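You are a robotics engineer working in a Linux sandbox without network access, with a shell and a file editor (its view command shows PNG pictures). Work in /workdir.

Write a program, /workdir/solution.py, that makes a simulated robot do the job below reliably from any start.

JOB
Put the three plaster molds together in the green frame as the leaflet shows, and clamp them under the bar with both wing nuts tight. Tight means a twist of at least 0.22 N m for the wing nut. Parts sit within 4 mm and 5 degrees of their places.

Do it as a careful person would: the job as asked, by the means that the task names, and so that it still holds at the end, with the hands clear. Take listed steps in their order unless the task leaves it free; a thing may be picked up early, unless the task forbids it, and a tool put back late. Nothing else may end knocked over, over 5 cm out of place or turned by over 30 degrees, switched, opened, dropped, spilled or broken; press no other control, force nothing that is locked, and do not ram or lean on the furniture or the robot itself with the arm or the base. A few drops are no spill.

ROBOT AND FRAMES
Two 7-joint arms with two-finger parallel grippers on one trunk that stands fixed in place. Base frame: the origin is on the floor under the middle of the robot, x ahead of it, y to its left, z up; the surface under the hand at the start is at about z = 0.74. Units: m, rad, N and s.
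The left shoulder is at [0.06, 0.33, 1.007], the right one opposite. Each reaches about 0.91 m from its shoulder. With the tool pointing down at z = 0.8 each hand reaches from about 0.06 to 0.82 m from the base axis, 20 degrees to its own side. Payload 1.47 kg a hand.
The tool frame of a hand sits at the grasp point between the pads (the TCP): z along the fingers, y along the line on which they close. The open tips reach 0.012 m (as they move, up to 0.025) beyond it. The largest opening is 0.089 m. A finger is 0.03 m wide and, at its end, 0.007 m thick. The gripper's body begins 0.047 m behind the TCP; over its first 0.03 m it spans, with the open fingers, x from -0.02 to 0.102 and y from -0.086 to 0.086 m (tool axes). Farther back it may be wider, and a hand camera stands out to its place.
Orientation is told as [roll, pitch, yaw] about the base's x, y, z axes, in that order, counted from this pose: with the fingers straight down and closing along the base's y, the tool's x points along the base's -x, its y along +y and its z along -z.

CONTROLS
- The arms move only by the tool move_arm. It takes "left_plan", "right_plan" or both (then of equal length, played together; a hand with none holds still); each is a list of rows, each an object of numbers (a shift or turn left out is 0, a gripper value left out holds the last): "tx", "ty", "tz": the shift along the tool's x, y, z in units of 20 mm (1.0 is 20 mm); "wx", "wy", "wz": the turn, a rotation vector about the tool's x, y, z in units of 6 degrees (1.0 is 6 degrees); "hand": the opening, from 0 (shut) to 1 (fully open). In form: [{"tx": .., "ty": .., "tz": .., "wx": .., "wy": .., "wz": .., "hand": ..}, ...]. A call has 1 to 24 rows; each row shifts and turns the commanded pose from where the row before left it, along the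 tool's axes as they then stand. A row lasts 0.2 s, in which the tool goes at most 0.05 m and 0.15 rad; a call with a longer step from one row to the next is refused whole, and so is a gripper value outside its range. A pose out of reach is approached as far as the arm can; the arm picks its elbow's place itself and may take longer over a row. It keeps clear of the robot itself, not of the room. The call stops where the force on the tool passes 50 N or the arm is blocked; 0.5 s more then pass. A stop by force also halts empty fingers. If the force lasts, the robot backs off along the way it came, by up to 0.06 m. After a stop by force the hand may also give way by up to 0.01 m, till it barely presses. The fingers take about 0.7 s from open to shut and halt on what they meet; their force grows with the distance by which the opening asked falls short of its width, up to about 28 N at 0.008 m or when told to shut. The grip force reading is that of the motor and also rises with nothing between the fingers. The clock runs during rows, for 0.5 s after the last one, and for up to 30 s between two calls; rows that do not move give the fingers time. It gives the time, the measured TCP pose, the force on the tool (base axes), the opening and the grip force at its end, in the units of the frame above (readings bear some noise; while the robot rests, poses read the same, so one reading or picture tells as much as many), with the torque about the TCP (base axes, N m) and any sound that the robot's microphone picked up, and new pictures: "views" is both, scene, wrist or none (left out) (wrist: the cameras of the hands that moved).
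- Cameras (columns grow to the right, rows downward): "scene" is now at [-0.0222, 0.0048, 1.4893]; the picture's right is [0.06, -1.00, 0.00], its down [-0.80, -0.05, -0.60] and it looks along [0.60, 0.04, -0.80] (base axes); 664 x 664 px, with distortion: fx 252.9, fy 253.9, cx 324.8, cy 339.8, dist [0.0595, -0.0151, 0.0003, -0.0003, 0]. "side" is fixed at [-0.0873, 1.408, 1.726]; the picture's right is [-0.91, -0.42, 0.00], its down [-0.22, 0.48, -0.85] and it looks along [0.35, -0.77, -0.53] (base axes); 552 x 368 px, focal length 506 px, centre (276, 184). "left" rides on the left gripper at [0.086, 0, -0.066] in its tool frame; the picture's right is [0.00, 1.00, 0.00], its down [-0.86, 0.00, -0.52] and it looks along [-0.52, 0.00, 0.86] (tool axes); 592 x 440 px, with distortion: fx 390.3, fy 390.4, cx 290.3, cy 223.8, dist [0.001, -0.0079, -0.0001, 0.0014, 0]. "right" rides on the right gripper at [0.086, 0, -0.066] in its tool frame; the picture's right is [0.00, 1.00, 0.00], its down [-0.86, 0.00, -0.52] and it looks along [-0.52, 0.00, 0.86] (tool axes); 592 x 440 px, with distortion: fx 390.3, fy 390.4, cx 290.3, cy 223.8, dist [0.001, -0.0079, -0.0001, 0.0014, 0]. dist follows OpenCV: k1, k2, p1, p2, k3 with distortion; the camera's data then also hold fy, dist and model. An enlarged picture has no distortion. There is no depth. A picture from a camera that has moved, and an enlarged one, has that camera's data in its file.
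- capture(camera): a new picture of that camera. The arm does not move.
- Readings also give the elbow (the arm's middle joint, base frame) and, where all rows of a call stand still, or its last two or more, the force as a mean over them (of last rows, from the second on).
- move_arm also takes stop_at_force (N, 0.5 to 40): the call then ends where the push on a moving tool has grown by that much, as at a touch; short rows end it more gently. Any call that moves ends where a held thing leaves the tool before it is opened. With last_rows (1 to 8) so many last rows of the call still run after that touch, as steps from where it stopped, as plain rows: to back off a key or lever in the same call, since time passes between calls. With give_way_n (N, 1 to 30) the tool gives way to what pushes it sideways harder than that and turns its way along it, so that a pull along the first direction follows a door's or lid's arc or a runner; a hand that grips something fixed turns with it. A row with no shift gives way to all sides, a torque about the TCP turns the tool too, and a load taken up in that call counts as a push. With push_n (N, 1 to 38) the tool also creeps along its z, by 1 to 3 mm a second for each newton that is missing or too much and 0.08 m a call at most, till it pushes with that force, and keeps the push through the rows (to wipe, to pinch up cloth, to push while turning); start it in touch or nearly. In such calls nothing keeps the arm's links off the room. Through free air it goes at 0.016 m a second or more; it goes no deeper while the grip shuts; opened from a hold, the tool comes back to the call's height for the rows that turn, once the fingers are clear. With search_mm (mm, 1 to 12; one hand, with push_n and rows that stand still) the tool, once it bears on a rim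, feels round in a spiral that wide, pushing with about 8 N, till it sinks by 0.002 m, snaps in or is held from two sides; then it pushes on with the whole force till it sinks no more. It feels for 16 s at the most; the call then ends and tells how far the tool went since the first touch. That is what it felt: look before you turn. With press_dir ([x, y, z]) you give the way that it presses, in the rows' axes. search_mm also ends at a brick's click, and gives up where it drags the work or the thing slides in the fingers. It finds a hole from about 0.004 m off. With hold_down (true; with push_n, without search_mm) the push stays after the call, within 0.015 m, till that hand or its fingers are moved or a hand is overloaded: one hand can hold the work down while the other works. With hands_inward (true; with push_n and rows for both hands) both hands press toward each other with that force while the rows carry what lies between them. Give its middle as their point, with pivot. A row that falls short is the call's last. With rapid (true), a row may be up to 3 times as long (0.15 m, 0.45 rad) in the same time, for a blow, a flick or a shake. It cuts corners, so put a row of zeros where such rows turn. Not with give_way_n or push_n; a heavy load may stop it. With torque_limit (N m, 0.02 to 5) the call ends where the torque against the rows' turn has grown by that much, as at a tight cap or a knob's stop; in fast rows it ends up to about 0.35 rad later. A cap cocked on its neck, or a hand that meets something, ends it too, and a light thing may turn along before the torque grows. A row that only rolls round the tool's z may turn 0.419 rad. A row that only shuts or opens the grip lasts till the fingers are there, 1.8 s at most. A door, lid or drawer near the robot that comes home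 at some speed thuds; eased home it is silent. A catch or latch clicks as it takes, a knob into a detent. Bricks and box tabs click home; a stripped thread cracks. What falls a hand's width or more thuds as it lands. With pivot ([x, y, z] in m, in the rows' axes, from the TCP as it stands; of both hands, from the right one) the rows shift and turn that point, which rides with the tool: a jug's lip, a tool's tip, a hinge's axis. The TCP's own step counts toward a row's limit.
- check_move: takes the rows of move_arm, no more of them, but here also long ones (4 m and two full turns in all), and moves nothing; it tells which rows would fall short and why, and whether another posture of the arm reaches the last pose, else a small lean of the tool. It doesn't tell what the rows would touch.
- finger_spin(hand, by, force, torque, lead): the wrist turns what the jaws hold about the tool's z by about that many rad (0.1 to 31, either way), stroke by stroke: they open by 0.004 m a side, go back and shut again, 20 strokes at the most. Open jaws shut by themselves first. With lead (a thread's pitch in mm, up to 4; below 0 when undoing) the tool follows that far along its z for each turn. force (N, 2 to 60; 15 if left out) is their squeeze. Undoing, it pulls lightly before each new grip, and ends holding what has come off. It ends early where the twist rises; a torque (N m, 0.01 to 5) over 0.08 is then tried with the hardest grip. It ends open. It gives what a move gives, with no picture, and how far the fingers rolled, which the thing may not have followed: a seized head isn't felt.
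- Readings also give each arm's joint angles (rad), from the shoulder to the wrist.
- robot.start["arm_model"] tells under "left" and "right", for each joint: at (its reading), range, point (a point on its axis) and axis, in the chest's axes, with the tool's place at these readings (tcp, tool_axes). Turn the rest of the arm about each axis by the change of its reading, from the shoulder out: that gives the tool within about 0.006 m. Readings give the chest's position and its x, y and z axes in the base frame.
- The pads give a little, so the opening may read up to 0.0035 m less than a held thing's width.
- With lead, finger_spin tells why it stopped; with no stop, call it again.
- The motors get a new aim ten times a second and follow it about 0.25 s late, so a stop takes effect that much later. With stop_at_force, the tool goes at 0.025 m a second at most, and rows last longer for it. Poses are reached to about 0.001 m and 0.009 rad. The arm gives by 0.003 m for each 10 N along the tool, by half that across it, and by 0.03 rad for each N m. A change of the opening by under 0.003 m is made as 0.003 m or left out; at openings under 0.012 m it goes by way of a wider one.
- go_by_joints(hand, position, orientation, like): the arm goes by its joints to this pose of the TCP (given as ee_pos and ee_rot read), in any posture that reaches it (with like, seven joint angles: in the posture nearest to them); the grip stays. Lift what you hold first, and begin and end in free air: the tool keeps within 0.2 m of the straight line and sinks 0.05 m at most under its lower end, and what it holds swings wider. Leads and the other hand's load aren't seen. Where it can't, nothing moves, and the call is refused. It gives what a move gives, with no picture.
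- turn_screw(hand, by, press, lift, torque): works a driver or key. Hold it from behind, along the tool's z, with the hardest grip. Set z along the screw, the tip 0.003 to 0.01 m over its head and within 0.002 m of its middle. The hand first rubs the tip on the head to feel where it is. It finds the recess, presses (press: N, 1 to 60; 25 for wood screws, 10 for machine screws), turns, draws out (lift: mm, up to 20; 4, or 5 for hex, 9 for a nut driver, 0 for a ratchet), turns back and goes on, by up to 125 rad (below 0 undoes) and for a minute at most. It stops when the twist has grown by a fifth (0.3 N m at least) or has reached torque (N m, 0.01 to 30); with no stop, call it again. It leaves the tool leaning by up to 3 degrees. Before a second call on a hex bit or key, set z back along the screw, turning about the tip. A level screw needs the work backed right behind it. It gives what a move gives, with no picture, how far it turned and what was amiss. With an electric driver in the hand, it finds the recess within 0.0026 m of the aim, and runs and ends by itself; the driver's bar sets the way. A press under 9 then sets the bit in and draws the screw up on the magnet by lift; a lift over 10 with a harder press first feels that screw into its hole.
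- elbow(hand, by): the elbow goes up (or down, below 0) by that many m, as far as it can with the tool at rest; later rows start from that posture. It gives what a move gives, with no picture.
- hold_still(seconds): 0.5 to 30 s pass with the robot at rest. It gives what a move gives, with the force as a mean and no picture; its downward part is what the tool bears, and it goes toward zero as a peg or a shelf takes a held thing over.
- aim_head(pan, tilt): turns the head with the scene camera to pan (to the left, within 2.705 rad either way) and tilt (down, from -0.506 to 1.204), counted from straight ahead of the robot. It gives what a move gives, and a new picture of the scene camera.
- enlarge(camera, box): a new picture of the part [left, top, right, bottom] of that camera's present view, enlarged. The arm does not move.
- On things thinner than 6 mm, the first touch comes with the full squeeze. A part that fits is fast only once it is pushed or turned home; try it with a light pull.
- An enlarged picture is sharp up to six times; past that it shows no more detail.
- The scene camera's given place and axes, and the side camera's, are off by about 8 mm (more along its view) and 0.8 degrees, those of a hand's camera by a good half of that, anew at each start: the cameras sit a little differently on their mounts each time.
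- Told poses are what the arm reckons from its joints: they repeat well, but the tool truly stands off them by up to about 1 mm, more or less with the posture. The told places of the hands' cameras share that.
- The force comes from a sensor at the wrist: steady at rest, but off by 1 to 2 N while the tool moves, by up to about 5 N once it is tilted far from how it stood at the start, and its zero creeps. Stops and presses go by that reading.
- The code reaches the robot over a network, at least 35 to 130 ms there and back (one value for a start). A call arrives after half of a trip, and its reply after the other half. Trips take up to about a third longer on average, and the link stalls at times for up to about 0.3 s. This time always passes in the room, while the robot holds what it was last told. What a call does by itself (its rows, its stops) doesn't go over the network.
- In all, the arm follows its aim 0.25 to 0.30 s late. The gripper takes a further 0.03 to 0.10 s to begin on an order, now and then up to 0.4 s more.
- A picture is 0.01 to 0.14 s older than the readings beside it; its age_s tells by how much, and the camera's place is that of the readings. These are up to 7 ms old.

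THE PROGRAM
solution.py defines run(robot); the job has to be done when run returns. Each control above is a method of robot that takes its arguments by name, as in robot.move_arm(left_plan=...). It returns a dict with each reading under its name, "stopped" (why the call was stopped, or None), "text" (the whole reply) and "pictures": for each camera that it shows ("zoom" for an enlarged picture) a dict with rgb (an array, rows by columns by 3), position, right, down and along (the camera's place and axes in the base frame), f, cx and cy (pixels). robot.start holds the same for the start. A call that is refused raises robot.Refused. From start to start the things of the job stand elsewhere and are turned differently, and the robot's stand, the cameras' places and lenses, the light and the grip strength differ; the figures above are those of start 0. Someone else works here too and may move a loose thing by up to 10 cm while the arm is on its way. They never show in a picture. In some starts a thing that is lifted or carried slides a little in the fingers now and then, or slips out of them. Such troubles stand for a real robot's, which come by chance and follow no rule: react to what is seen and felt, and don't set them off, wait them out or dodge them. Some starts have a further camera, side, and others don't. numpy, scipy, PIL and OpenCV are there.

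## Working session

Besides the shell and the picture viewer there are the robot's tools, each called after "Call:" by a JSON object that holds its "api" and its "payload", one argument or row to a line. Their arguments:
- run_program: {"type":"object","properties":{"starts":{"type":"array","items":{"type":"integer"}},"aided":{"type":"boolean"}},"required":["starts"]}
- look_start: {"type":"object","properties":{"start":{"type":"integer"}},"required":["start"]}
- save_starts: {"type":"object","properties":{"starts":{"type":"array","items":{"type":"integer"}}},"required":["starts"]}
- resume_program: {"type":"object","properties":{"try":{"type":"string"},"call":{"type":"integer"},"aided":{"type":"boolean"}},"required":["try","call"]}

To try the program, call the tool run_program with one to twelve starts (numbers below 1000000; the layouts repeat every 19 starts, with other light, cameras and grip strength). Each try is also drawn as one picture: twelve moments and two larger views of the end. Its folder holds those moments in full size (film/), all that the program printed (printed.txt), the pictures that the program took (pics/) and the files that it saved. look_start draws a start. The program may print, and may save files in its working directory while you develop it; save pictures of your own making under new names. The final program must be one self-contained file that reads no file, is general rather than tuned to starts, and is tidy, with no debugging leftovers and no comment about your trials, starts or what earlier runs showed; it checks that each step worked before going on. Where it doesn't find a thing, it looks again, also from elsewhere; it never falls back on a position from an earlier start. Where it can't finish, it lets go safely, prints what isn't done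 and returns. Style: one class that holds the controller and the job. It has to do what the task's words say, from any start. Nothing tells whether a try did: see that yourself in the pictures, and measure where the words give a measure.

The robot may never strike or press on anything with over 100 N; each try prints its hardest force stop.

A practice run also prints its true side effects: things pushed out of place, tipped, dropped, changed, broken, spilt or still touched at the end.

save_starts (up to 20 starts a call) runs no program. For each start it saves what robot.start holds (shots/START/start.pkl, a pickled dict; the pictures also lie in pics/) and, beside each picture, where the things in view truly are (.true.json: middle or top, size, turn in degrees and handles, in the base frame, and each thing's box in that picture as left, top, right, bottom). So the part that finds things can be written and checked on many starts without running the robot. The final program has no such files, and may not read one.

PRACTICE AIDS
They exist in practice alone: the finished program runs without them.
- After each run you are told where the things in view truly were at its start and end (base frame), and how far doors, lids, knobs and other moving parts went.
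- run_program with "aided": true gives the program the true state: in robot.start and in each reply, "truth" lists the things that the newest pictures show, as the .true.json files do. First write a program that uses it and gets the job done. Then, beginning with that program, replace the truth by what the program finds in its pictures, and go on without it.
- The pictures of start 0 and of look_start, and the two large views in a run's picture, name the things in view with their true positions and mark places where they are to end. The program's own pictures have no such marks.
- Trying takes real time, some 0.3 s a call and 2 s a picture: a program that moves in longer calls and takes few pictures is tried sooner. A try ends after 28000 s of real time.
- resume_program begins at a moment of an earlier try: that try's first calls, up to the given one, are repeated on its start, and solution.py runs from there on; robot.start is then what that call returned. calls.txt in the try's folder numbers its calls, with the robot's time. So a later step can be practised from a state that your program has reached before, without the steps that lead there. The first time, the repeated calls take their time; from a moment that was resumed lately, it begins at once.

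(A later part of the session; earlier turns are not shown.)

```bash
cd /workdir/dev; cat vis.py | sed -n '236,496p;555,600p'
```

```text
            if fit.rating.edges > least:
                best, least = fit.pose, fit.rating.edges
    return best


def settle(views, item, scene):
    """Levels a thing that seems nearly level, and sets it on the floor that it is near: heights are
    known better than they are seen."""
    upwards, others = item.pose[2, :3], but(scene, item)
    item.pose = slid(views, item.pose, max(0.0, floor_gaps(item.body, item.pose, scene)[0] - 0.002))
    if item.kind == "nut":
        item.pose = likeliest_rest(views, item, others)
    elif np.abs(item.body.corners @ (upwards - np.rint(upwards))).max() < 1.7 * MM:
        item.pose = item.pose @ pose(Rotation.align_vectors([upwards], [np.rint(upwards)])[0].as_matrix())
        adjust(views, [(item, LEVEL)], others, (7, 5, 4, 3))
    gap = floor_gap(item.body, item.pose, scene)
    if -0.0045 < gap < 0.003:
        item.pose = slid(views, item.pose, gap)


# ---------------------------------------------------------------- searching

def outline_mask(view, items):
    mask = np.zeros(view.size[::-1], np.uint8)
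    for item in items:
        for solid in item.body.solids:
            hull = cv2.convexHull(project(view, moved(item.pose, solid))[0].clip(-2000, 3000).astype(np.int32))
            cv2.fillConvexPoly(mask, hull, 1)
            cv2.polylines(mask, [hull], True, 1, 30 if item.body.radius > 0.3 else 6)
    return mask


def colour_map(views, tint, height, scene):
    """Over MAP at that height: the share of the views that show a colour clear of the scene's things."""
    total = 0.0
    for view in views:
        clear = 1 - outline_mask(view, view.fingers + [item for item in scene if item.kind != "board"])
        layers = cv2.merge([clear * view.tints[tint], 255 * clear])
        pixels, inside = project(view, MAP + height * UP)
        total = total + sample(layers, pixels) * inside[..., None] / 255
    return total[..., 0] / (total[..., 1] + 0.3)


def edge_fields(view, middle, scale, half):
    """Around a pixel, rescaled: for each of 8 directions, how near (0 to 100) an edge runs that way."""
    warp = np.c_[scale * np.eye(2), half - scale * middle]
    image = cv2.GaussianBlur(view.image, (0, 0), 0.6 / scale) if scale < 0.6 else view.image
    patch = cv2.warpAffine(image, warp, (2 * half, 2 * half), borderMode=cv2.BORDER_REPLICATE)
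    dx, dy = cv2.Sobel(patch, cv2.CV_32F, 1, 0), cv2.Sobel(patch, cv2.CV_32F, 0, 1)
    gain = 4 * max(1.0, scale)
    edges = cv2.Canny((gain * dx).astype(np.int16), (gain * dy).astype(np.int16), 60, 120, L2gradient=True)
    way = np.arctan2(2 * (dx * dy).sum(2), (dx * dx - dy * dy).sum(2)) * 4 / np.pi
    gaps = [cv2.distanceTransform(((edges == 0) | (np.abs((way - k + 4) % 8 - 4) > 0.9)).astype(np.uint8),
                                  cv2.DIST_L2, 3) for k in range(8)]
    return (100 / (1 + np.minimum(gaps, 99) ** 2 / 5)).astype(np.uint8)


def search(views, kind, spot, rotations, span, floors, scene):
    """For each rotation the best place of a thing near a spot, by its edges; best first."""
    body = KINDS[kind].body
    grain = 0.3 * MM + body.radius / 65
    steps = np.arange(-span, span + grain, 1.5 * grain)
    shifts = np.stack(np.meshgrid(steps, steps, np.array(floors) - floors[0]), -1).reshape(-1, 3)
    trials = [thing(kind, set_on(body, rotation, *spot[:2], floors[0])) for rotation in rotations]
    scores, centre = np.zeros((len(trials), len(shifts))), trials[0].pose[:3, 3]
    for view in views:
        middle = project(view, centre)[0]
        scale = moved(inverse(view.pose), centre)[2] / view.f / grain
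        slides = np.rint(scale * (project(view, centre + shifts)[0] - middle)).astype(int)
        wide, half = np.abs(slides).max(), int(1.4 * body.radius / grain)
        windows = sliding_window_view(edge_fields(view, middle, scale, half + wide), (2 * wide + 1,) * 2, (1, 2))
        for k, trial in enumerate(trials):
            _, pixels, normals = edges_in(view, trial, scene)
            at = np.rint(scale * (pixels - middle) + half).astype(int).clip(0, 2 * half - 1)
            way = np.rint(np.arctan2(normals[:, 1], normals[:, 0]) * 8 / np.pi).astype(int) % 8
            total = windows[way[::2], at[::2, 1], at[::2, 0]].sum(0, dtype=np.uint16)
            scores[k] += total[slides[:, 1] + wide, slides[:, 0] + wide] / 50 - 0.4 * len(at)
    return [shift(*shifts[scores[k].argmax()]) @ trials[k].pose for k in np.argsort(-scores.max(1), kind="stable")]


def attitudes(kind, stage):
    """The rotations to try: first upright, then on the other faces, then leaning on something, then any."""
    known = KINDS[kind]
    leans = [turn("z", -a) @ turn("x", 16) @ turn("z", a) for a in range(0, 360 // len(known.spins), 45)]
    rests = (known.rests[:known.usual], known.rests[known.usual:],
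             [lean @ rest for lean in leans for rest in known.rests[:known.usual]],
             [turn("xy", (a, b)) for a in range(0, 360, 30) for b in (-60, -30, 0, 30, 60)])[stage]
    step = np.degrees(4 * MM / known.body.radius + 0.04) * (1 + (stage > 2))
    return [turn("z", yaw) @ rest for rest in rests
            for yaw in np.arange(0, 360 / len(known.spins) if abs(rest[2, 2]) > 0.999 else 360, step)]


def alike(kind, a, b, distance, degrees):
    """Whether two poses of a thing look the same, within so much."""
    return any((np.array(apart(a @ spin, b)) < (distance, degrees)).all() for spin in KINDS[kind].spins)


def distinct(kind, places, count, degrees):
    """The first so many of the places that differ in attitude."""
    kept = []
    for place in places:
        if len(kept) < count and not any(alike(kind, place, other, 1.0, degrees) for other in kept):
            kept.append(place)
    return kept


def is_convincing(item, least):
    return item.rating.edges > least and item.rating.colour > 0.35 and item.rating.length > 6 * item.body.radius


def right_way_round(views, item, scene):
    """A half turned end for end has nearly the same edges: the best of its four ways."""
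    flips = [turn(axis, 180) for axis in "xyz"] if item.kind == "half" else []
    return max([item] + [refined(views, "half", item.pose @ flip, scene) for flip in flips], key=merit)


def recognise(views, kinds, spot, floor, scene, span=0.03):
    """The thing on a floor near a spot that the pictures bear out best, or None if they don't show the spot."""
    views = [view for view in views if in_sight(view, spot[None], scene)[0]]
    views = sorted(views, key=lambda view: np.linalg.norm(project(view, spot)[0] - view.centre + (0, 40)))[:5]
    floors = floor + np.array([-0.012, -0.006, 0.0])
    found = []
    for stage in range(0 if not views else 3 if "nut" in kinds else 4):
        for kind in kinds:
            places = search(views[:3], kind, spot, attitudes(kind, stage), span, floors, scene)
            found += [refined(views, kind, place, scene) for place in distinct(kind, places, 3, 25)]
        if max(found, key=merit).rating.edges > 0.68:
            break
    return right_way_round(views, max(found, key=merit), scene) if found else None


def strongest(votes, blur, tried):
    """The place and strength of the strongest patch in a colour map, away from the spots tried."""
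    votes = cv2.GaussianBlur(votes, (0, 0), blur / 0.003)
    for spot in tried:
        votes[np.linalg.norm(MAP[..., :2] - spot[:2], axis=2) < 0.035] = 0.0
    at = np.unravel_index(votes.argmax(), votes.shape)
    return MAP[at], votes[at]


def lacking(scene, kinds):
    return [kind for kind in kinds if sum(item.kind == kind for item in scene) < KINDS[kind].count]


def find_parts(views, scene, allowed):
    """Adds to the scene the lacking small parts that the pictures show on the allowed part of MAP:
    first the plain ones, then doubtful ones, then those on other things."""
    groups = ((("collar",), 0.013, 0.013, 0.35), (("foot", "half"), 0.023, 0.013, 0.35), (("nut",), 0.008, 0.008, 0.15))
    over_frame = (np.abs(moved(inverse(scene[0].pose), MAP)[..., :2]) < (0.18, 0.07)).all(2)
    passes = [(0.62, False, BOARD, allowed), (0.48, False, BOARD, allowed), (0.55, True, BOARD, allowed)]
    passes += [(0.58, True, floor, allowed & over_frame) for floor in FLOORS[3:]]
    for (least, on_others, floor, area), (kinds, height, blur, faint) in product(passes, groups):
        tried, tint = [], KINDS[kinds[0]].tint
        while lacking(scene, kinds) and len(tried) < (4 if floor == BOARD else 2):
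            known = [item for item in scene if not on_others or KINDS[item.kind].tint == tint]
            spot, strength = strongest(colour_map(views, tint, floor + height, known) * area, blur, tried)
            if strength < faint:
                break
            item = recognise(views, lacking(scene, kinds), spot + (floor + height) * UP, floor, scene)
            if item and is_convincing(item, least) and is_vacant(item, scene):
                settle(views, item, scene)
                scene.append(item)
            else:
                tried.append(spot)


def is_vacant(item, scene):
    """Whether no known thing lies where a new one is thought to be."""
    core = moved(item.pose, 0.6 * item.body.corners)
    return not any(apart(item.pose, other.pose)[0] < 0.015
                   or (clearance(other.body, moved(inverse(other.pose), core)) < 0).mean() > 0.2
                   for other in scene if other.kind != "board")


def find_large(views, kind, spot, yaws, span, scene, floor=BOARD):
    """A large thing that stands upright near a spot, turned by one of the yaws."""
    views = [view for view in views if in_sight(view, spot[None], [])[0]]
    views.sort(key=lambda view: np.linalg.norm(project(view, spot)[0] - view.centre))
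    rotations = [turn("z", yaw) for yaw in yaws]
    for part in (1, 0.4, 0.2):
        place = search(views[:4], kind, spot, rotations, part * span, [floor], scene)[0]
        spot = place[:3, 3]
    return thing(kind, place)


def patch_of(views, tint, scene):
    """The cells of MAP in the strongest large patch of a colour; None if there is none."""
    votes = colour_map(views, tint, 0.765, scene)
    spot, strength = strongest(votes, 0.03, [])
    patches = cv2.connectedComponents((cv2.GaussianBlur(votes, (0, 0), 3) > 0.35).astype(np.uint8))[1]
    near = (np.linalg.norm(MAP - spot, axis=2) < 0.03) & (patches > 0)
    return MAP[patches == np.bincount(patches[near]).argmax()] if strength > 0.2 and near.any() else None


def find_by_colour(views, kind, scene):
    """The frame or the bar, from the patch of its colour; None if there is none."""
    cells = patch_of(views, KINDS[kind].tint, scene)
    if cells is None:
        return None
    axis = np.linalg.svd(cells - cells.mean(0), full_matrices=False)[2][0]
    yaw = np.degrees(np.arctan2(axis[1], axis[0])) % 180 - 180
    return find_large(views, kind, cells.mean(0) + 0.765 * UP, yaw + np.arange(-8, 9, 2), 0.06, scene)


def find_setting(views, overview, mounts):
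    """Calibrates the hands' cameras, and gives frame, board, leaflet and bar; nothing without the frame."""
    frame = find_by_colour(views, "frame", [])
    if frame is None:
        return []
    yaws = heading(frame.pose) + np.arange(-30, 31, 2)
    leaflet = find_large([overview], "leaflet", moved(frame.pose, np.array([0, 0.19, 0])), yaws, 0.12, [], TABLE)
    bar = find_by_colour(views, "bar", [frame, leaflet])
    scene = [frame, leaflet] + [bar] * (bar is not None)
    adjust(views, [(item, FLAT) for item in but(scene, leaflet)], scene, (20, 16, 12, 10, 7, 5, 4), 0.5, mounts)
    boards = [find_large(some, "board", frame.pose[:3, 3], yaws[10:-10], 0.15, scene, TABLE)
              for some in ([overview], views)]
    for item in boards + [leaflet]:
        adjust(views, [(item, SLIDING)], scene, (24, 24, 16, 16, 10, 7, 5))
    return [frame, max(boards, key=lambda board: rate(views, board, scene).edges)] + scene[1:]


def find_rag(views):
    """The orange rag as an obstacle, in a list that is empty if there is none."""
    cells = patch_of(views, "orange", [])
    if cells is None:
        return []
    middle = cells.mean(0)
    solid = np.r_[cells - middle, 0.7 * (cells - middle) + 0.08 * UP] / MM
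    return [Record(body=shape([solid[ConvexHull(solid).vertices]], []), pose=shift(*middle + TABLE * UP))]


def on_table(board):
    """The part of MAP that isn't beyond the table's front edge, which the board lies close to."""
    return moved(inverse(board.pose), MAP)[..., 1] > -0.2


def refit(views, item, scene):
    """The fit of a known thing to views from afar; a loose block that fits poorly may have tipped over."""
    others = but(scene, item)
    fit = refined(views, item.kind, item.pose, others, RESTING)
    if item.kind == "nut":
        return refined(views, "nut", likeliest_rest(views, fit, others), others, LEVEL, (3,))
    if item.kind != "bar" and item.slot is None and 0.4 < fit.rating.edges < 0.62:
        other = recognise(views, [item.kind], fit.pose[:3, 3], BOARD, others, 0.02)
        if other and is_convincing(other, 0.62) and is_vacant(other, others):
            return other
    return fit


def follow_thing(view, item, scene, stiff, nudges=()):
    """The best fit of a thing to a close view, from its pose and, if need be, from the nudged ones."""
    fits, others = [], but(scene, item)
    for guess in [item.pose] + [nudge @ item.pose for nudge in nudges]:
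        rough = thing(item.kind, guess)
        adjust([reduced(view, 3)], [(rough, stiff)], others, (12, 9, 6, 4))
        fits += [refined([view], item.kind, place, others, stiff, (10, 8, 6, 5, 4, 3)) for place in (guess, rough.pose)]
        if max(fits, key=merit).rating.edges > 0.8:
            break
    return max(fits, key=merit)


def follow_neighbour(view, item, scene):
    """Fits a resting thing anew if the view shows it well; gives whether it may still be there."""
    if rate([view], item, scene).length < 6 * item.body.radius:
        return True
    fit = refined([view], item.kind, item.pose, but(scene, item), stiffness([2, 2, 2, 1.5, 1.5, 3]))
    if fit.rating.edges < 0.55 and item.slot is not None:
        LOG("  neighbour first", show(fit))  #DBG
        fit = max(fit, follow_thing(view, item, scene, RESTING, tippings(item)), key=merit)
    if fit.rating.edges > 0.55:
        item.pose = fit.pose
        settle([view], item, scene)
    if fit.rating.edges < 0.45: LOG("  neighbour", show(fit))  #DBG
    return fit.rating.edges > 0.33


def frame_share(views, frame, scene, least):
    """The share of the edges of the frame and its riders that the views bear out; 1 if they show less
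    than the least length."""
    ratings = [rate(views, item, scene) for item in [frame] + frame.riders]
    length = sum(rating.length for rating in ratings)
    return sum(rating.edges * rating.length for rating in ratings) / length if length > least else 1.0


def follow_frame(views, frame, scene, least=0.5):
    """Fits the frame and its riders anew, far only if that is clearly better; gives their share."""
    if frame_share(views, frame, scene, least) < 1:
        adjust(views, [(frame, stiffness([1, 1, 0.01, 0.001, 0.001, 0.25]))], scene, (5, 4, 3))
    near, share = frame.pose, frame_share(views, frame, scene, least)
    best, needed = near, max(share + 0.08, 0.45)
    for x, y in ((0, 0), (2.5, 0), (-2.5, 0), (0, 2.5), (0, -2.5)) if share < 0.65 else ():
        set_pose(frame, near @ shift(x * MM, y * MM))
        reaches = (7, 5, 4, 3) if x or y else (12, 9, 7, 5, 4, 3)
        adjust(views, [(frame, stiffness([3, 3, 0.01, 0.001, 0.001, 0.5]))], scene, reaches)
        far = frame_share(views, frame, scene, 0.0)
        if far > needed:
            best, needed = frame.pose, far
    set_pose(frame, best)
    LOG("  frame", round(share, 2), round(frame_share(views, frame, scene, least), 2), show(frame))  #DBG
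    return frame_share(views, frame, scene, least)
```

Call:
{"api": "run_program", "payload": {
  "starts": [91,57,58,59,60,61]
}}

```text
start 91: the program ran to its end; ended at 1407 s after 681 calls; force stops 0; side effects: none; picture: runs/031_start91/film.png
truly, at the start (base frame, m): mold foot middle [0.515, 0.385, 0.763], turned -90.0 degrees; mold half middle [0.498, 0.278, 0.785], turned -48.0 degrees; mold half middle [0.529, -0.188, 0.785], turned 69.0 degrees; mold collar middle [0.513, -0.3, 0.764], turned -102.0 degrees; mold foot middle [0.4, 0.385, 0.763], turned -90.0 degrees; mold half middle [0.394, 0.274, 0.785], turned -70.0 degrees; mold half middle [0.422, -0.172, 0.785], turned 169.0 degrees; mold collar middle [0.396, -0.362, 0.76], turned -33.0 degrees; mold foot middle [0.261, 0.453, 0.76], turned 68.0 degrees; mold half middle [0.29, 0.336, 0.785], turned -10.0 degrees; mold half middle [0.26, -0.125, 0.785], turned -93.0 degrees; mold collar middle [0.291, -0.382, 0.758], turned 3.0 degrees; clamp bar middle [0.34, 0.05, 0.761], turned -90.0 degrees; wing nut middle [0.272, 0.02, 0.759], turned 80.0 degrees; wing nut middle [0.259, -0.273, 0.759], turned 103.0 degrees; mold frame middle [0.46, 0.05, 0.821], turned -90.0 degrees
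truly, at the end (base frame, m): mold foot middle [0.46, 0.049, 0.773], turned -90.0 degrees; mold half middle [0.481, 0.137, 0.812], turned -90.0 degrees; mold half middle [0.441, 0.049, 0.812], turned 90.0 degrees; mold collar middle [0.46, -0.039, 0.852], turned -90.0 degrees; mold foot middle [0.459, -0.039, 0.773], turned 90.0 degrees; mold half middle [0.44, -0.04, 0.812], turned 90.0 degrees; mold half middle [0.481, 0.049, 0.812], turned -90.0 degrees; mold collar middle [0.461, 0.049, 0.852], turned -91.0 degrees; mold foot middle [0.46, 0.137, 0.773], turned 90.0 degrees; mold half middle [0.44, 0.136, 0.812], turned 90.0 degrees; mold half middle [0.48, -0.039, 0.812], turned -90.0 degrees; mold collar middle [0.461, 0.137, 0.852], turned -90.0 degrees; clamp bar middle [0.46, 0.05, 0.873], turned -90.0 degrees; wing nut middle [0.46, -0.101, 0.894], turned -97.0 degrees; wing nut middle [0.46, 0.199, 0.894], turned -143.0 degrees
The molds are together and clamped.

start 57: the program ran to its end; ended at 1240 s after 602 calls; force stops 0; side effects: none; picture: runs/031_start57/film.png
truly, at the start (base frame, m): mold foot middle [0.739, 0.375, 0.759], turned 30.0 degrees; mold half middle [0.649, 0.29, 0.785], turned -90.0 degrees; mold half middle [0.75, -0.23, 0.773], turned -66.0 degrees; mold collar middle [0.576, -0.374, 0.759], turned -175.0 degrees; mold foot middle [0.492, 0.284, 0.763], turned 29.0 degrees; mold half middle [0.579, 0.287, 0.785], turned -120.0 degrees; mold half middle [0.559, -0.169, 0.785], turned -31.0 degrees; mold collar middle [0.677, -0.349, 0.761], turned 90.0 degrees; mold foot middle [0.426, 0.423, 0.763], turned 14.0 degrees; mold half middle [0.399, 0.156, 0.785], turned -146.0 degrees; mold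 half middle [0.41, -0.177, 0.785], turned -123.0 degrees; mold collar middle [0.432, -0.351, 0.761], turned -96.0 degrees; clamp bar middle [0.49, 0.05, 0.761], turned -90.0 degrees; wing nut middle [0.363, 0.246, 0.751], turned 128.0 degrees; wing nut middle [0.42, -0.06, 0.763], turned -90.0 degrees; mold frame middle [0.61, 0.05, 0.821], turned -90.0 degrees
truly, at the end (base frame, m): mold foot middle [0.612, -0.038, 0.773], turned 90.0 degrees; mold half middle [0.632, 0.137, 0.812], turned -90.0 degrees; mold half middle [0.592, 0.137, 0.812], turned 90.0 degrees; mold collar middle [0.612, -0.038, 0.852], turned 90.0 degrees; mold foot middle [0.612, 0.05, 0.773], turned 90.0 degrees; mold half middle [0.632, 0.05, 0.812], turned -90.0 degrees; mold half middle [0.592, -0.038, 0.812], turned 90.0 degrees; mold collar middle [0.613, 0.137, 0.852], turned 90.0 degrees; mold foot middle [0.612, 0.138, 0.773], turned 90.0 degrees; mold half middle [0.592, 0.05, 0.812], turned 90.0 degrees; mold half middle [0.632, -0.038, 0.812], turned -90.0 degrees; mold collar middle [0.612, 0.05, 0.852], turned 90.0 degrees; clamp bar middle [0.611, 0.05, 0.873], turned -90.0 degrees; wing nut middle [0.611, 0.2, 0.894], turned -141.0 degrees; wing nut middle [0.611, -0.1, 0.894], turned 45.0 degrees
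The molds are together and clamped.

start 58: the program ran to its end; ended at 1330 s after 642 calls; force stops 0; side effects: none; picture: runs/031_start58/film.png
truly, at the start (base frame, m): mold foot middle [0.565, 0.285, 0.763], turned -90.0 degrees; mold half middle [0.55, 0.194, 0.785], turned -131.0 degrees; mold half middle [0.643, -0.308, 0.773], turned 0.0 degrees; mold collar middle [0.591, -0.473, 0.759], turned -12.0 degrees; mold foot middle [0.45, 0.285, 0.763], turned -90.0 degrees; mold half middle [0.449, 0.19, 0.785], turned -90.0 degrees; mold half middle [0.43, -0.269, 0.785], turned -174.0 degrees; mold collar middle [0.485, -0.385, 0.764], turned -94.0 degrees; mold foot middle [0.321, 0.322, 0.763], turned -108.0 degrees; mold half middle [0.351, 0.205, 0.785], turned 99.0 degrees; mold half middle [0.295, -0.216, 0.785], turned -35.0 degrees; mold collar middle [0.38, -0.45, 0.762], turned 168.0 degrees; clamp bar middle [0.39, -0.05, 0.761], turned -90.0 degrees; wing nut middle [0.264, 0.167, 0.751], turned 113.0 degrees; wing nut middle [0.319, -0.079, 0.759], turned -172.0 degrees; mold board middle [0.45, -0.05, 0.746], turned -90.0 degrees
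truly, at the end (base frame, m): mold foot middle [0.51, -0.05, 0.773], turned -90.0 degrees; mold half middle [0.53, 0.037, 0.812], turned -90.0 degrees; mold half middle [0.53, -0.139, 0.812], turned -90.0 degrees; mold collar middle [0.51, -0.05, 0.852], turned 90.0 degrees; mold foot middle [0.51, 0.038, 0.773], turned -90.0 degrees; mold half middle [0.49, -0.05, 0.812], turned 90.0 degrees; mold half middle [0.529, -0.05, 0.812], turned -90.0 degrees; mold collar middle [0.511, -0.139, 0.852], turned -90.0 degrees; mold foot middle [0.51, -0.139, 0.773], turned 90.0 degrees; mold half middle [0.491, 0.038, 0.812], turned 90.0 degrees; mold half middle [0.491, -0.139, 0.812], turned 90.0 degrees; mold collar middle [0.511, 0.038, 0.852], turned -90.0 degrees; clamp bar middle [0.51, -0.05, 0.873], turned -90.0 degrees; wing nut middle [0.51, -0.2, 0.894], turned -101.0 degrees; wing nut middle [0.509, 0.1, 0.894], turned 10.0 degrees
The molds are together and clamped.

start 59: the program ran to its end; ended at 1491 s after 720 calls; force stops 0; side effects: none; picture: runs/031_start59/film.png
truly, at the start (base frame, m): mold foot middle [0.59, 0.358, 0.757], turned 178.0 degrees; mold half middle [0.476, 0.284, 0.785], turned 14.0 degrees; mold half middle [0.497, -0.18, 0.785], turned -175.0 degrees; mold collar middle [0.506, -0.36, 0.761], turned 160.0 degrees; mold foot middle [0.4, 0.385, 0.763], turned -90.0 degrees; mold half middle [0.39, 0.286, 0.785], turned 109.0 degrees; mold half middle [0.413, -0.19, 0.785], turned 102.0 degrees; mold collar middle [0.391, -0.367, 0.752], turned 90.0 degrees; mold foot middle [0.283, 0.354, 0.763], turned -111.0 degrees; mold half middle [0.264, 0.243, 0.785], turned -68.0 degrees; mold half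 middle [0.301, -0.19, 0.785], turned 90.0 degrees; mold collar middle [0.348, -0.282, 0.764], turned -115.0 degrees; clamp bar middle [0.34, 0.05, 0.761], turned -90.0 degrees; wing nut middle [0.237, -0.101, 0.757], turned -44.0 degrees; wing nut middle [0.277, 0.003, 0.759], turned 47.0 degrees; mold frame middle [0.46, 0.05, 0.821], turned -90.0 degrees
truly, at the end (base frame, m): mold foot middle [0.461, -0.037, 0.773], turned -90.0 degrees; mold half middle [0.481, 0.138, 0.812], turned -90.0 degrees; mold half middle [0.481, -0.037, 0.812], turned -90.0 degrees; mold collar middle [0.462, -0.036, 0.852], turned -90.0 degrees; mold foot middle [0.46, 0.05, 0.773], turned -90.0 degrees; mold half middle [0.441, 0.05, 0.812], turned 90.0 degrees; mold half middle [0.481, 0.05, 0.812], turned -90.0 degrees; mold collar middle [0.461, 0.139, 0.852], turned -90.0 degrees; mold foot middle [0.46, 0.138, 0.773], turned 90.0 degrees; mold half middle [0.441, 0.139, 0.812], turned 90.0 degrees; mold half middle [0.441, -0.037, 0.812], turned 90.0 degrees; mold collar middle [0.461, 0.05, 0.852], turned 90.0 degrees; clamp bar middle [0.46, 0.051, 0.873], turned -90.0 degrees; wing nut middle [0.459, 0.2, 0.894], turned 35.0 degrees; wing nut middle [0.46, -0.1, 0.894], turned -128.0 degrees
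The molds are together and clamped.

start 60: the program ran to its end; ended at 1365 s after 662 calls; force stops 0; side effects: none; picture: runs/031_start60/film.png
truly, at the start (base frame, m): mold foot middle [0.571, 0.326, 0.762], turned -110.0 degrees; mold half middle [0.472, 0.249, 0.785], turned 170.0 degrees; mold half middle [0.61, -0.312, 0.766], turned -105.0 degrees; mold collar middle [0.398, -0.433, 0.758], turned 129.0 degrees; mold foot middle [0.409, 0.326, 0.763], turned 77.0 degrees; mold half middle [0.399, 0.24, 0.785], turned -90.0 degrees; mold half middle [0.423, -0.214, 0.785], turned 170.0 degrees; mold collar middle [0.548, -0.359, 0.764], turned -55.0 degrees; mold foot middle [0.276, 0.369, 0.763], turned -67.0 degrees; mold half middle [0.313, 0.239, 0.785], turned -10.0 degrees; mold half middle [0.279, -0.233, 0.785], turned 82.0 degrees; mold collar middle [0.3, -0.428, 0.758], turned -178.0 degrees; clamp bar middle [0.34, 0.0, 0.761], turned -90.0 degrees; wing nut middle [0.265, -0.017, 0.759], turned 152.0 degrees; wing nut middle [0.252, 0.041, 0.759], turned 135.0 degrees; mold frame middle [0.46, 0.0, 0.821], turned -90.0 degrees
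truly, at the end (base frame, m): mold foot middle [0.461, 0.088, 0.773], turned -90.0 degrees; mold half middle [0.481, -0.088, 0.812], turned -90.0 degrees; mold half middle [0.442, -0.088, 0.812], turned 90.0 degrees; mold collar middle [0.462, 0.001, 0.852], turned -90.0 degrees; mold foot middle [0.461, 0.0, 0.773], turned 90.0 degrees; mold half middle [0.481, 0.087, 0.812], turned -90.0 degrees; mold half middle [0.481, 0.0, 0.812], turned -90.0 degrees; mold collar middle [0.462, -0.088, 0.852], turned -90.0 degrees; mold foot middle [0.461, -0.088, 0.773], turned -90.0 degrees; mold half middle [0.441, 0.087, 0.812], turned 90.0 degrees; mold half middle [0.441, 0.0, 0.812], turned 90.0 degrees; mold collar middle [0.461, 0.088, 0.852], turned 90.0 degrees; clamp bar middle [0.461, -0.001, 0.873], turned -90.0 degrees; wing nut middle [0.46, 0.15, 0.894], turned 27.0 degrees; wing nut middle [0.46, -0.15, 0.894], turned -137.0 degrees
The molds are together and clamped.

start 61: the program ran to its end; ended at 1372 s after 668 calls; force stops 0; side effects: none; picture: runs/031_start61/film.png
truly, at the start (base frame, m): mold foot middle [0.589, 0.312, 0.759], turned 66.0 degrees; mold half middle [0.482, 0.232, 0.785], turned 11.0 degrees; mold half middle [0.501, -0.24, 0.785], turned 90.0 degrees; mold collar middle [0.538, -0.427, 0.758], turned 4.0 degrees; mold foot middle [0.4, 0.335, 0.763], turned -90.0 degrees; mold half middle [0.399, 0.245, 0.785], turned -10.0 degrees; mold half middle [0.401, -0.24, 0.785], turned 90.0 degrees; mold collar middle [0.404, -0.42, 0.752], turned -87.0 degrees; mold foot middle [0.274, 0.388, 0.763], turned 73.0 degrees; mold half middle [0.293, 0.3, 0.785], turned 37.0 degrees; mold half middle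 [0.313, -0.226, 0.785], turned -45.0 degrees; mold collar middle [0.28, -0.411, 0.76], turned -39.0 degrees; clamp bar middle [0.34, 0.0, 0.761], turned -90.0 degrees; wing nut middle [0.262, 0.16, 0.759], turned -150.0 degrees; wing nut middle [0.261, -0.069, 0.759], turned -173.0 degrees; mold frame middle [0.46, 0.0, 0.821], turned -90.0 degrees
truly, at the end (base frame, m): mold foot middle [0.46, 0.0, 0.773], turned 90.0 degrees; mold half middle [0.48, 0.088, 0.812], turned -90.0 degrees; mold half middle [0.441, 0.001, 0.812], turned 90.0 degrees; mold collar middle [0.461, -0.087, 0.852], turned 89.0 degrees; mold foot middle [0.46, 0.088, 0.773], turned -90.0 degrees; mold half middle [0.48, 0.0, 0.812], turned -90.0 degrees; mold half middle [0.44, -0.087, 0.812], turned 90.0 degrees; mold collar middle [0.459, 0.088, 0.852], turned 90.0 degrees; mold foot middle [0.46, -0.087, 0.773], turned -90.0 degrees; mold half middle [0.44, 0.088, 0.812], turned 90.0 degrees; mold half middle [0.48, -0.087, 0.812], turned -90.0 degrees; mold collar middle [0.461, 0.001, 0.852], turned -90.0 degrees; clamp bar middle [0.459, 0.001, 0.873], turned -90.0 degrees; wing nut middle [0.46, 0.151, 0.894], turned -145.0 degrees; wing nut middle [0.459, -0.149, 0.894], turned -149.0 degrees
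The molds are together and clamped.
```

```bash
cd /workdir/dev; for r in ../runs/031_*; do echo $r; grep "^SURVEY\|^LOOK\|^STUDY\|nuts at\|short\|forget\|^END\|rough\|left the tool\|aside\|Error" $r/log.txt | cut -c1-150; grep twisted $r/log.txt | tail -2 | cut -c1-140; done; grep "regrip" ../runs/031_start91/log.txt | cut -c1-130 | head -24
```

```text
../runs/031_start57
SURVEY t 18.8
nuts at [142.6, 142.6]
END t 1239.9
  twisted 0.33 -0.052 6.0 [0.34 0.36 0.45]
  twisted 0.33 0.0 15.0 [0.21 0.32 0.31 0.28 0.32 0.36 0.35]
../runs/031_start58
SURVEY t 19.4
  stop stopped in row 4 (left hand): the held thing left the tool [ 0.4 -0.7 -0.4] [ 0.11  0.07 -0.01]
  forget bar [389.4, -50.1, 761.0] yaw -89.9 tilt 0.0
LOOK FOR [ 0.402 -0.05   0.9  ] ['bar'] t 639.9
  stop stopped in row 7 (right hand): the held thing left the tool [1.  0.8 0.4] [-0.09  0.15 -0.07]
  forget nut [318.9, -79.9, 759.2] yaw -172.3 tilt 119.0 R0.65/0.86/1.27
LOOK FOR [ 0.354 -0.064  0.806] ['nut'] t 856.3
nuts at [142.4, 142.4]
END t 1330.1
  twisted 0.33 -0.002 13.0 [0.34 0.27 0.26 0.31 0.34 0.37]
  twisted 0.33 0.0 6.0 [0.38 0.3  0.47]
../runs/031_start59
SURVEY t 20.0
  stop stopped in row 5 (left hand): the held thing left the tool [-0.2  0.  -0.3] [ 0.   -0.02  0.  ]
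  forget foot [589.4, 359.0, 757.2] yaw 177.5 tilt 14.4 R0.80/0.99/4.10
LOOK FOR [0.594 0.342 0.796] ['foot'] t 175.0
STUDY 3 nut [231.3, -103.2, 759.2] yaw -39.4 tilt 119.0 -> nut [235.9, -101.4, 757.4] yaw -43.7 tilt 141.9 0.81 t 658.8
  stop stopped in row 7 (left hand): the held thing left the tool [-0.1 -0.1 -0.4] [ 0.02 -0.04  0.01]
  forget nut [455.5, -204.2, 764.0] yaw 170.7 tilt 0.0 R0.55/0.74/1.11
LOOK FOR [ 0.477 -0.164  0.924] ['nut'] t 1010.0
  aside [0.455 0.29  0.764]
  stop stopped in row 16 (left hand): the held thing left the tool [-0.1 -0.2 -0.6] [0.02 0.   0.01]
  forget nut [454.0, 184.9, 907.8] yaw 72.2 tilt 0.2 R0.66/0.75/0.70
LOOK FOR [0.469 0.289 0.822] ['nut'] t 1088.3
nuts at [142.4, 142.3]
END t 1490.7
  twisted 0.33 0.03 6.0 [0.35 0.41 0.37]
  twisted 0.33 0.012 18.5 [0.29 0.21 0.22 0.29 0.31 0.35 0.34]
../runs/031_start60
SURVEY t 18.4
LOOK FOR [ 0.422 -0.216  0.785] [] t 243.1
  forget half [420.9, -216.1, 785.0] yaw 169.8 tilt 0.0 R0.77/0.95/2.67
STUDY 3 nut [251.7, 41.9, 759.2] yaw 135.0 tilt 119.0 -> nut [251.9, 41.7, 759.5] yaw 134.8 tilt 118.4 0.8 t 711.6
nuts at [142.4, 142.3]
END t 1365.0
  twisted 0.33 -0.01 6.0 [0.4  0.35 0.42]
  twisted 0.33 0.002 26.6 [0.28 0.22 0.3  0.31 0.33 0.31 0.27 0.31 0.34 0.32 0.32 0.36]
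../runs/031_start61
SURVEY t 18.8
STUDY 2 nut [260.2, -68.7, 759.2] yaw -172.8 tilt 119.0 -> nut [260.4, -69.7, 759.0] yaw -172.9 tilt 119.6 0.82 t 605.0
STUDY 3 nut [261.5, 160.6, 759.2] yaw -150.3 tilt 119.0 -> nut [261.8, 160.4, 759.3] yaw -150.2 tilt 119.4 0.88 t 629.5
STUDY 2 nut [259.3, -69.2, 759.2] yaw -172.9 tilt 119.0 -> nut [260.4, -69.5, 758.8] yaw -172.9 tilt 119.4 0.85 t 758.2
  stop stopped in row 4 (right hand): the held thing left the tool [ 0.   0.1 -0.2] [-0.04  0.01 -0.02]
  forget nut [305.1, -71.3, 759.9] yaw -179.6 tilt 99.4 R0.69/0.84/1.29
LOOK FOR [ 0.305 -0.065  0.792] ['nut'] t 959.8
nuts at [142.2, 142.4]
END t 1371.5
  twisted 0.33 0.008 37.3 [0.16 0.22 0.26 0.28 0.24 0.26 0.21 0.32 0.27 0.33 0.29 0.31 0.34 0.35]
  twisted 0.33 0.018 6.0 [0.42 0.41 0.44]
../runs/031_start91
SURVEY t 18.3
  stop stopped in row 7 (left hand): the held thing left the tool [0.1 0.5 0.3] [-0.07  0.01  0.03]
  forget foot [398.1, 384.6, 763.0] yaw 90.1 tilt 0.0 R0.75/1.00/3.28
LOOK FOR [0.451 0.314 0.908] ['foot'] t 174.0
  stop stopped in row 9 (right hand): the held thing left the tool [0.2 0.1 0.1] [-0.04  0.01 -0.01]
  forget nut [476.3, -193.5, 764.0] yaw 109.0 tilt 0.0 R0.60/0.91/1.27
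LOOK FOR [ 0.48  -0.176  0.896] ['nut'] t 753.9
LOOK FOR [ 0.418 -0.186  0.764] [] t 991.7
  forget nut [416.4, -187.3, 764.0] yaw 58.6 tilt 0.0 R0.70/0.88/1.06
nuts at [142.4, 142.4]
END t 1407.1
  twisted 0.33 0.03 6.0 [0.36 0.34 0.35]
  twisted 0.33 0.008 6.0 [0.32 0.38 0.41]
  regrip 0.004 [-0.1 -0.2  0.2] [-0.05  0.1  -0.02] [ 0.4603 -0.1002  0.9286] 0.9283
  regrip 0.004 [-1.7  1.4  0.1] [-0.03  0.13  0.02] [ 0.46   -0.1001  0.9276] 0.9275
  regrip 0.004 [-1.3  0.8  0.1] [-0.01  0.06  0.03] [ 0.4601 -0.1     0.927 ] 0.9269
  regrip 0.004 [-1.9  1.4  0.1] [-0.04  0.07  0.01] [ 0.4599 -0.1004  0.9258] 0.9263
  regrip 0.004 [-1.5  1.7 -0.2] [-0.07  0.16  0.04] [ 0.4602 -0.1     0.9249] 0.9256
  regrip 0.004 [-1.5  1.1  0. ] [0.01 0.11 0.04] [ 0.4599 -0.1002  0.9257] 0.925
  regrip 0.004 [-0.7  0.3  0.3] [0.03 0.1  0.03] [ 0.4605 -0.0997  0.9249] 0.9244
  regrip 0.004 [ 0.5  1.8 -0.2] [-0.07  0.13  0.03] [ 0.4602 -0.0999  0.9235] 0.9238
  regrip 0.004 [-1.4  0.7 -0.1] [-0.01  0.08  0.05] [0.4605 0.1996 0.9279] 0.9283
  regrip 0.004 [-0.2  2.1 -0.1] [-0.01  0.06  0.04] [0.461  0.2    0.9272] 0.9275
  regrip 0.004 [0.2 2.5 0.1] [ 0.06  0.05 -0.01] [0.4607 0.2    0.9266] 0.9269
  regrip 0.004 [-0.1  2.  -0.1] [-0.01  0.06  0.05] [0.4605 0.1998 0.9264] 0.9263
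  regrip 0.004 [-0.2  2.6 -0.3] [0.04 0.08 0.01] [0.4605 0.2    0.9256] 0.9257
  regrip 0.004 [-0.1  2.4 -0.2] [0.01 0.11 0.05] [0.4607 0.1998 0.9245] 0.925
  regrip 0.004 [ 0.1  2.1 -0.2] [0.04 0.09 0.05] [0.4607 0.1999 0.9248] 0.9244
  regrip 0.004 [ 0.3  1.7 -0.3] [0.02 0.12 0.06] [0.4611 0.1996 0.9242] 0.9238
  regrip 0.004 [ 0.1  2.8 -0.3] [-0.02  0.13  0.04] [0.4602 0.1997 0.9231] 0.9226
  regrip 0.004 [ 0.4  2.9 -0.1] [-0.01  0.11  0.04] [0.4598 0.1994 0.9223] 0.9219
  regrip 0.004 [ 0.   2.6 -0.3] [0.   0.12 0.04] [0.4601 0.1996 0.9208] 0.9213
  regrip 0.004 [ 0.6  0.4 -0.5] [ 0.01  0.03 -0.01] [ 0.4602 -0.1006  0.9228] 0.9225
  regrip 0.004 [-0.9  0.6 -0.5] [-0.01  0.    0.02] [ 0.46   -0.1005  0.9209] 0.9219
```

View /workdir/runs/031_start57/film.png

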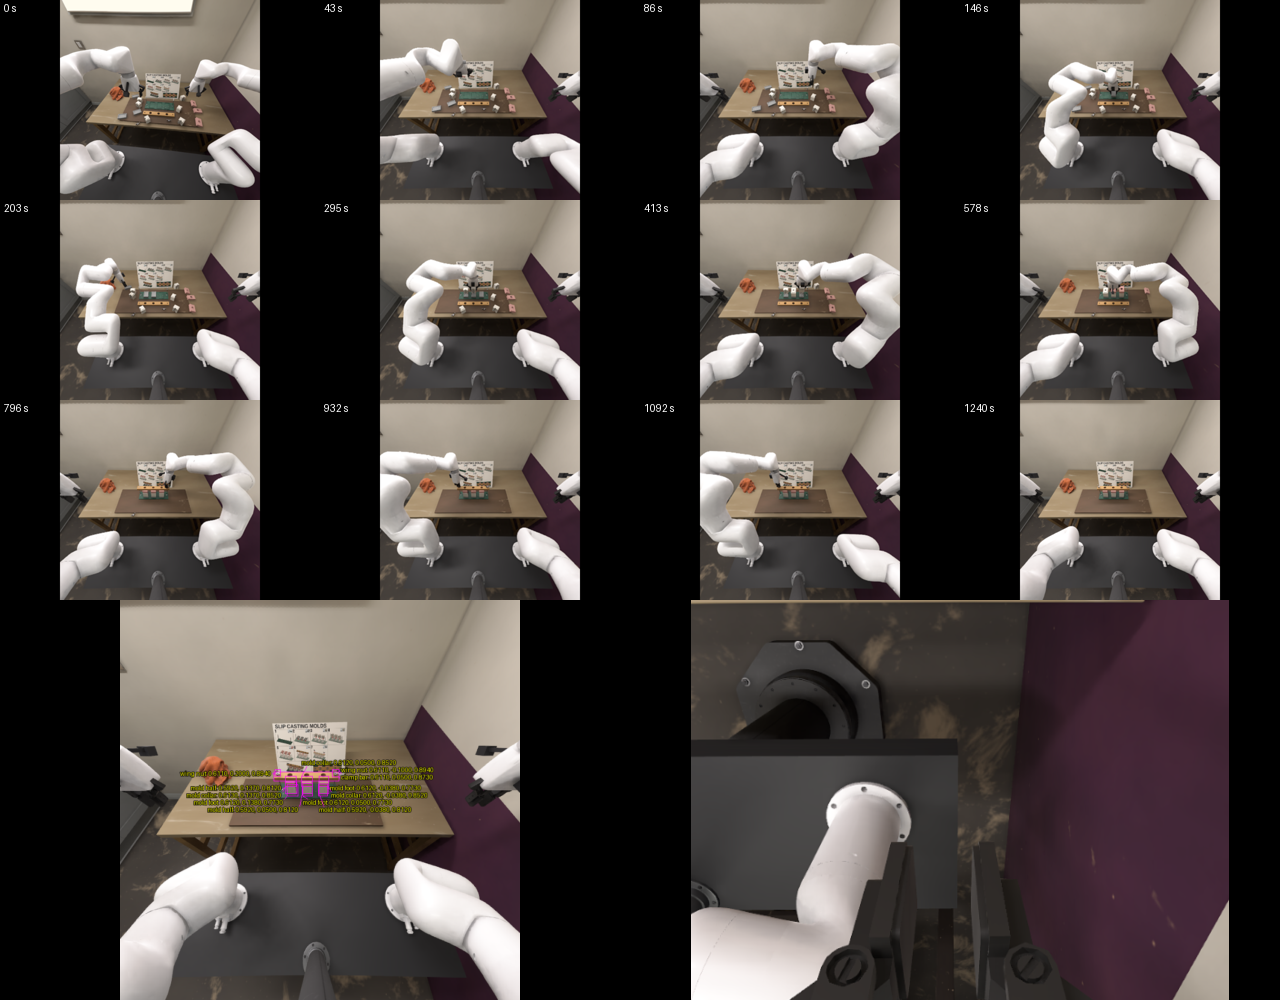

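```bash
cd /workdir/dev; cat build.py; cat kin.py; python build.py final; head -30 ../solution.py; awk 'length>120{print FILENAME": "FNR": "length}' ../solution.py; wc ../solution.py; cat > /tmp/unused.py <<'EOF'
import ast,re
s=open('/workdir/solution.py').read()
t=ast.parse(s)
names=[]
for n in ast.walk(t):
    if isinstance(n,(ast.FunctionDef,ast.ClassDef)): names.append(n.name)
for n in t.body:
    if isinstance(n,ast.Assign):
        for x in ast.walk(n.targets[0]):
            if isinstance(x,ast.Name): names.append(x.id)
    if isinstance(n,(ast.Import,ast.ImportFrom)):
        names+= [a.asname or a.name for a in n.names]
used={}
for n in ast.walk(t):
    if isinstance(n,ast.Name) and isinstance(n.ctx,ast.Load): used[n.id]=1
    if isinstance(n,ast.Attribute): used[n.attr]=1
print('unused',[n for n in names if n not in used])
for f in ast.walk(t):
    if isinstance(f,ast.FunctionDef):
        st={x.id for x in ast.walk(f) if isinstance(x,ast.Name) and isinstance(x.ctx,ast.Store)}|{a.arg for a in f.args.args}
        ld={x.id for x in ast.walk(f) if isinstance(x,ast.Name) and isinstance(x.ctx,ast.Load)}
        u=st-ld-{'_','self'}
        if u: print(f.name,u)
import builtins
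allst={x.id for x in ast.walk(t) if isinstance(x,ast.Name) and isinstance(x.ctx,ast.Store)}|set(names)|{a.arg for f in ast.walk(t) if isinstance(f,ast.arguments) for a in f.args+([f.vararg] if f.vararg else [])+([f.kwarg] if f.kwarg else [])}
print('undefined',{x.id for x in ast.walk(t) if isinstance(x,ast.Name) and x.id not in allst and not hasattr(builtins,x.id)})
EOF
python /tmp/unused.py; python build.py
```

```text
import sys,re
final='final' in sys.argv
extra=[a for a in sys.argv[1:] if a.endswith('.py')]
out=[]
for f in ['geo.py','parts.py','vis.py','kin.py','plan.py','job.py']+([] if final else ['dbg.py'])+extra:
    t=open('/workdir/dev/'+f).read()
    t=re.sub(r'^from (geo|kin|vis|parts|plan|job) import \*\n','',t,flags=re.M)
    if final: t=re.sub(r'^.*#DBG\n','',t,flags=re.M)
    out.append(t.strip('\n'))
open('/workdir/solution.py','w').write('\n\n\n'.join(out)+'\n')
from geo import *
# ---------------------------------------------------------------- arms

TOOL_DOWN = turn("y", 180)
SIDE = {"left": 1, "right": -1}
REACH = 0.633


def arm_chain(model, chest):
    """An arm's joint screws and tool pose in the base frame."""
    axes = unit(np.array(model["axis"])) @ chest[:3, :3].T
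    tool = pose(Rotation.from_matrix(np.array(model["tool_axes"]).T).as_matrix(), model["tcp"])
    return Record(at=np.array(model["at"]), limits=np.array(model["range"]), axes=axes,
                  cross=np.array([np.cross(np.eye(3), a) for a in axes]),
                  points=moved(chest, np.array(model["point"])), tool=chest @ tool,
                  wrist=moved(inverse(tool), np.array(model["point"][4])),
                  sense=np.sign(np.dot(model["axis"][6], tool[:3, 2])))


def forward(chain, joints):
    """Tool poses, joint points and Jacobians for a batch of joint angles."""
    angle = (joints - chain.at)[..., None, None]
    spins = np.eye(3) + np.sin(angle) * chain.cross + (1 - np.cos(angle)) * (chain.cross @ chain.cross)
    links = np.tile(np.eye(4), (len(joints), 7, 1, 1))
    links[..., :3, :3] = spins
    links[..., :3, 3] = chain.points - np.einsum("bjik,jk->bji", spins, chain.points)
    for j in range(1, 7):
        links[:, j] = links[:, j - 1] @ links[:, j]
    axes = np.einsum("bjik,jk->bji", links[..., :3, :3], chain.axes)
    points = np.einsum("bjik,jk->bji", links[..., :3, :3], chain.points) + links[..., :3, 3]
    tools = links[:, 6] @ chain.tool
    jacobians = np.concatenate([np.cross(axes, tools[:, None, :3, 3] - points), axes], axis=2)
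    return tools, points, jacobians.transpose(0, 2, 1)


def follow(chain, joints, goals, rounds):
    """Damped least squares towards the goals, the elbow rising; gives joints and what is left."""
    for _ in range(rounds + 1):
        tools, points, jac = forward(chain, joints)
        spin = Rotation.from_matrix(goals[:, :3, :3] @ tools[:, :3, :3].transpose(0, 2, 1)).as_rotvec()
        error = np.c_[goals[:, :3, 3] - tools[:, :3, 3], spin]
        rise = np.zeros_like(joints)
        rise[:, :3] = np.cross(jac[:, 3:, :3].transpose(0, 2, 1), points[:, 3:4] - points[:, :3])[..., 2]
        pull = error - np.einsum("bij,bj->bi", jac, rise)
        pull = np.linalg.solve(jac @ jac.transpose(0, 2, 1) + 1e-4 * np.eye(6), pull[..., None])
        step = rise + (jac.transpose(0, 2, 1) @ pull)[..., 0]
        joints = joints + step / np.maximum(1.0, np.abs(step).max(1, keepdims=True) / 0.4)
    return joints, np.linalg.norm(error * (1, 1, 1, 0.2, 0.2, 0.2), axis=1)


def postures(chain, goals):
    """Elbow-up joint angles for tool poses, and the room (rad) that each leaves to the arm's limits."""
    out = goals[:, :3, 3] - 0.25 * goals[:, :3, 2] - chain.points[0]
    joints = np.tile([0.0, 0.1, 0.0, 1.9, 0.0, 1.1, 0.0], (len(goals), 1))
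    joints[:, 0] = np.arctan2(out[:, 1], out[:, 0]) * np.sign(chain.axes[0, 2])
    spin = forward(chain, joints)[0][:, :3, :3].transpose(0, 2, 1) @ goals[:, :3, :3]
    joints[:, 6] = chain.sense * np.arctan2(spin[:, 1, 0] - spin[:, 0, 1], spin[:, 0, 0] + spin[:, 1, 1])
    joints, error = follow(chain, joints, goals, 14)
    joints = (joints + np.pi) % (2 * np.pi) - np.pi
    room = np.minimum(joints - chain.limits[:, 0], chain.limits[:, 1] - joints) - (0, 0, 0, 0.1, 0.5, 0, 0.25)
    room[:, [3, 5]] = np.minimum(room[:, [3, 5]], joints[:, [3, 5]] - (0.85, 0.15))
    return joints, np.where(error < 0.003, room.min(1), -1.0)


def within_reach(chain, tools):
    """The tool poses, drawn level towards the shoulder where they would stretch the arm."""
    tools = np.array(tools)
    for _ in range(4):
        inward = chain.points[0] - tools[..., :3, 3]
        x, y, z = np.einsum("...ji,...j->i...", tools[..., :3, :3], inward)
        stretch = np.hypot(np.hypot(x, y) - np.hypot(*chain.wrist[:2]), z - chain.wrist[2])
        tools[..., :3, 3] += np.maximum(stretch - REACH, 0)[..., None] * unit(inward * (1, 1, 0))
    return tools


def glide(start, goal, step=0.045, swing=0.14):
    """Poses from start to goal: straight, tipping the shortest way while rolling about the tool."""
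    za, zb = start[:3, 2], goal[:3, 2]
    tip = unit(np.cross(za, zb)) * np.arccos(np.clip(za @ zb, -1, 1))
    rest = (Rotation.from_rotvec(tip).as_matrix() @ start[:3, :3]).T @ goal[:3, :3]
    roll, way = np.arctan2(rest[1, 0], rest[0, 0]), goal[:3, 3] - start[:3, 3]
    count = int(max(np.linalg.norm(way) / step, np.hypot(np.linalg.norm(tip), roll) / swing)) + 1
    return [pose(Rotation.from_rotvec(s * tip).as_matrix() @ start[:3, :3], start[:3, 3] + s * way)
            @ turn("z", np.degrees(s * roll)) for s in np.arange(1, count + 1) / count]


def route(chain, joints, start, goal, step):
    """Poses from start to goal as the arm passes them when its joints turn evenly, the elbow up."""
    first, (last, room) = follow(chain, joints[None], start[None], 8)[0], postures(chain, goal[None])

    def way(count):
        tools = forward(chain, np.linspace(first[0], last[0], count + 1))[0]
        errors = np.linspace(offset_of(start, tools[0]), offset_of(goal, tools[-1]), count + 1)
        return [nudged(tool, error) for tool, error in zip(tools, errors)]

    if room[0] < -0.5:
        return [start] + glide(start, goal, step)
    marks = way(8)
    longest = (np.array([apart(a, b) for a, b in zip(marks, marks[1:])]) / (step, 7.8)).max()
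    return way(int(8 * longest) + 1)


def elbow_sag(chain, joints):
    """How much higher the elbow could be with the tool at rest."""
    tools, points, _ = forward(chain, joints[None])
    return forward(chain, follow(chain, joints[None], tools, 12)[0])[1][0, 3, 2] - points[0, 3, 2]


def rows_of(start, poses):
    """The rows of move_arm that lead from start through the poses."""
    scale = np.repeat([0.02, np.radians(6)], 3)
    steps = [to_twist(inverse(a) @ b) / scale for a, b in zip([start] + poses[:-1], poses)]
    return [dict(zip(("tx", "ty", "tz", "wx", "wy", "wz"), map(float, step))) for step in steps]
from functools import lru_cache
from itertools import product
from types import SimpleNamespace as Record

import cv2
import numpy as np
from numpy.lib.stride_tricks import sliding_window_view
from scipy.spatial import ConvexHull
from scipy.spatial.transform import Rotation

MM = 0.001
UP = np.array([0.0, 0.0, 1.0])


# ---------------------------------------------------------------- poses

def pose(rot=None, pos=(0.0, 0.0, 0.0)):
    """The 4 x 4 pose of a rotation matrix and a position."""
    out = np.eye(4)
    if rot is not None:
        out[:3, :3] = rot
    out[:3, 3] = pos
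    return out


def turn(axis, degrees):
    return pose(Rotation.from_euler(axis, degrees, degrees=True).as_matrix())


def shift(x=0.0, y=0.0, z=0.0):
../solution.py: 839: 121
../solution.py: 1664: 123
  2098  13240 105192 ../solution.py
unused ['__init__']
undefined {'trouble'}
```

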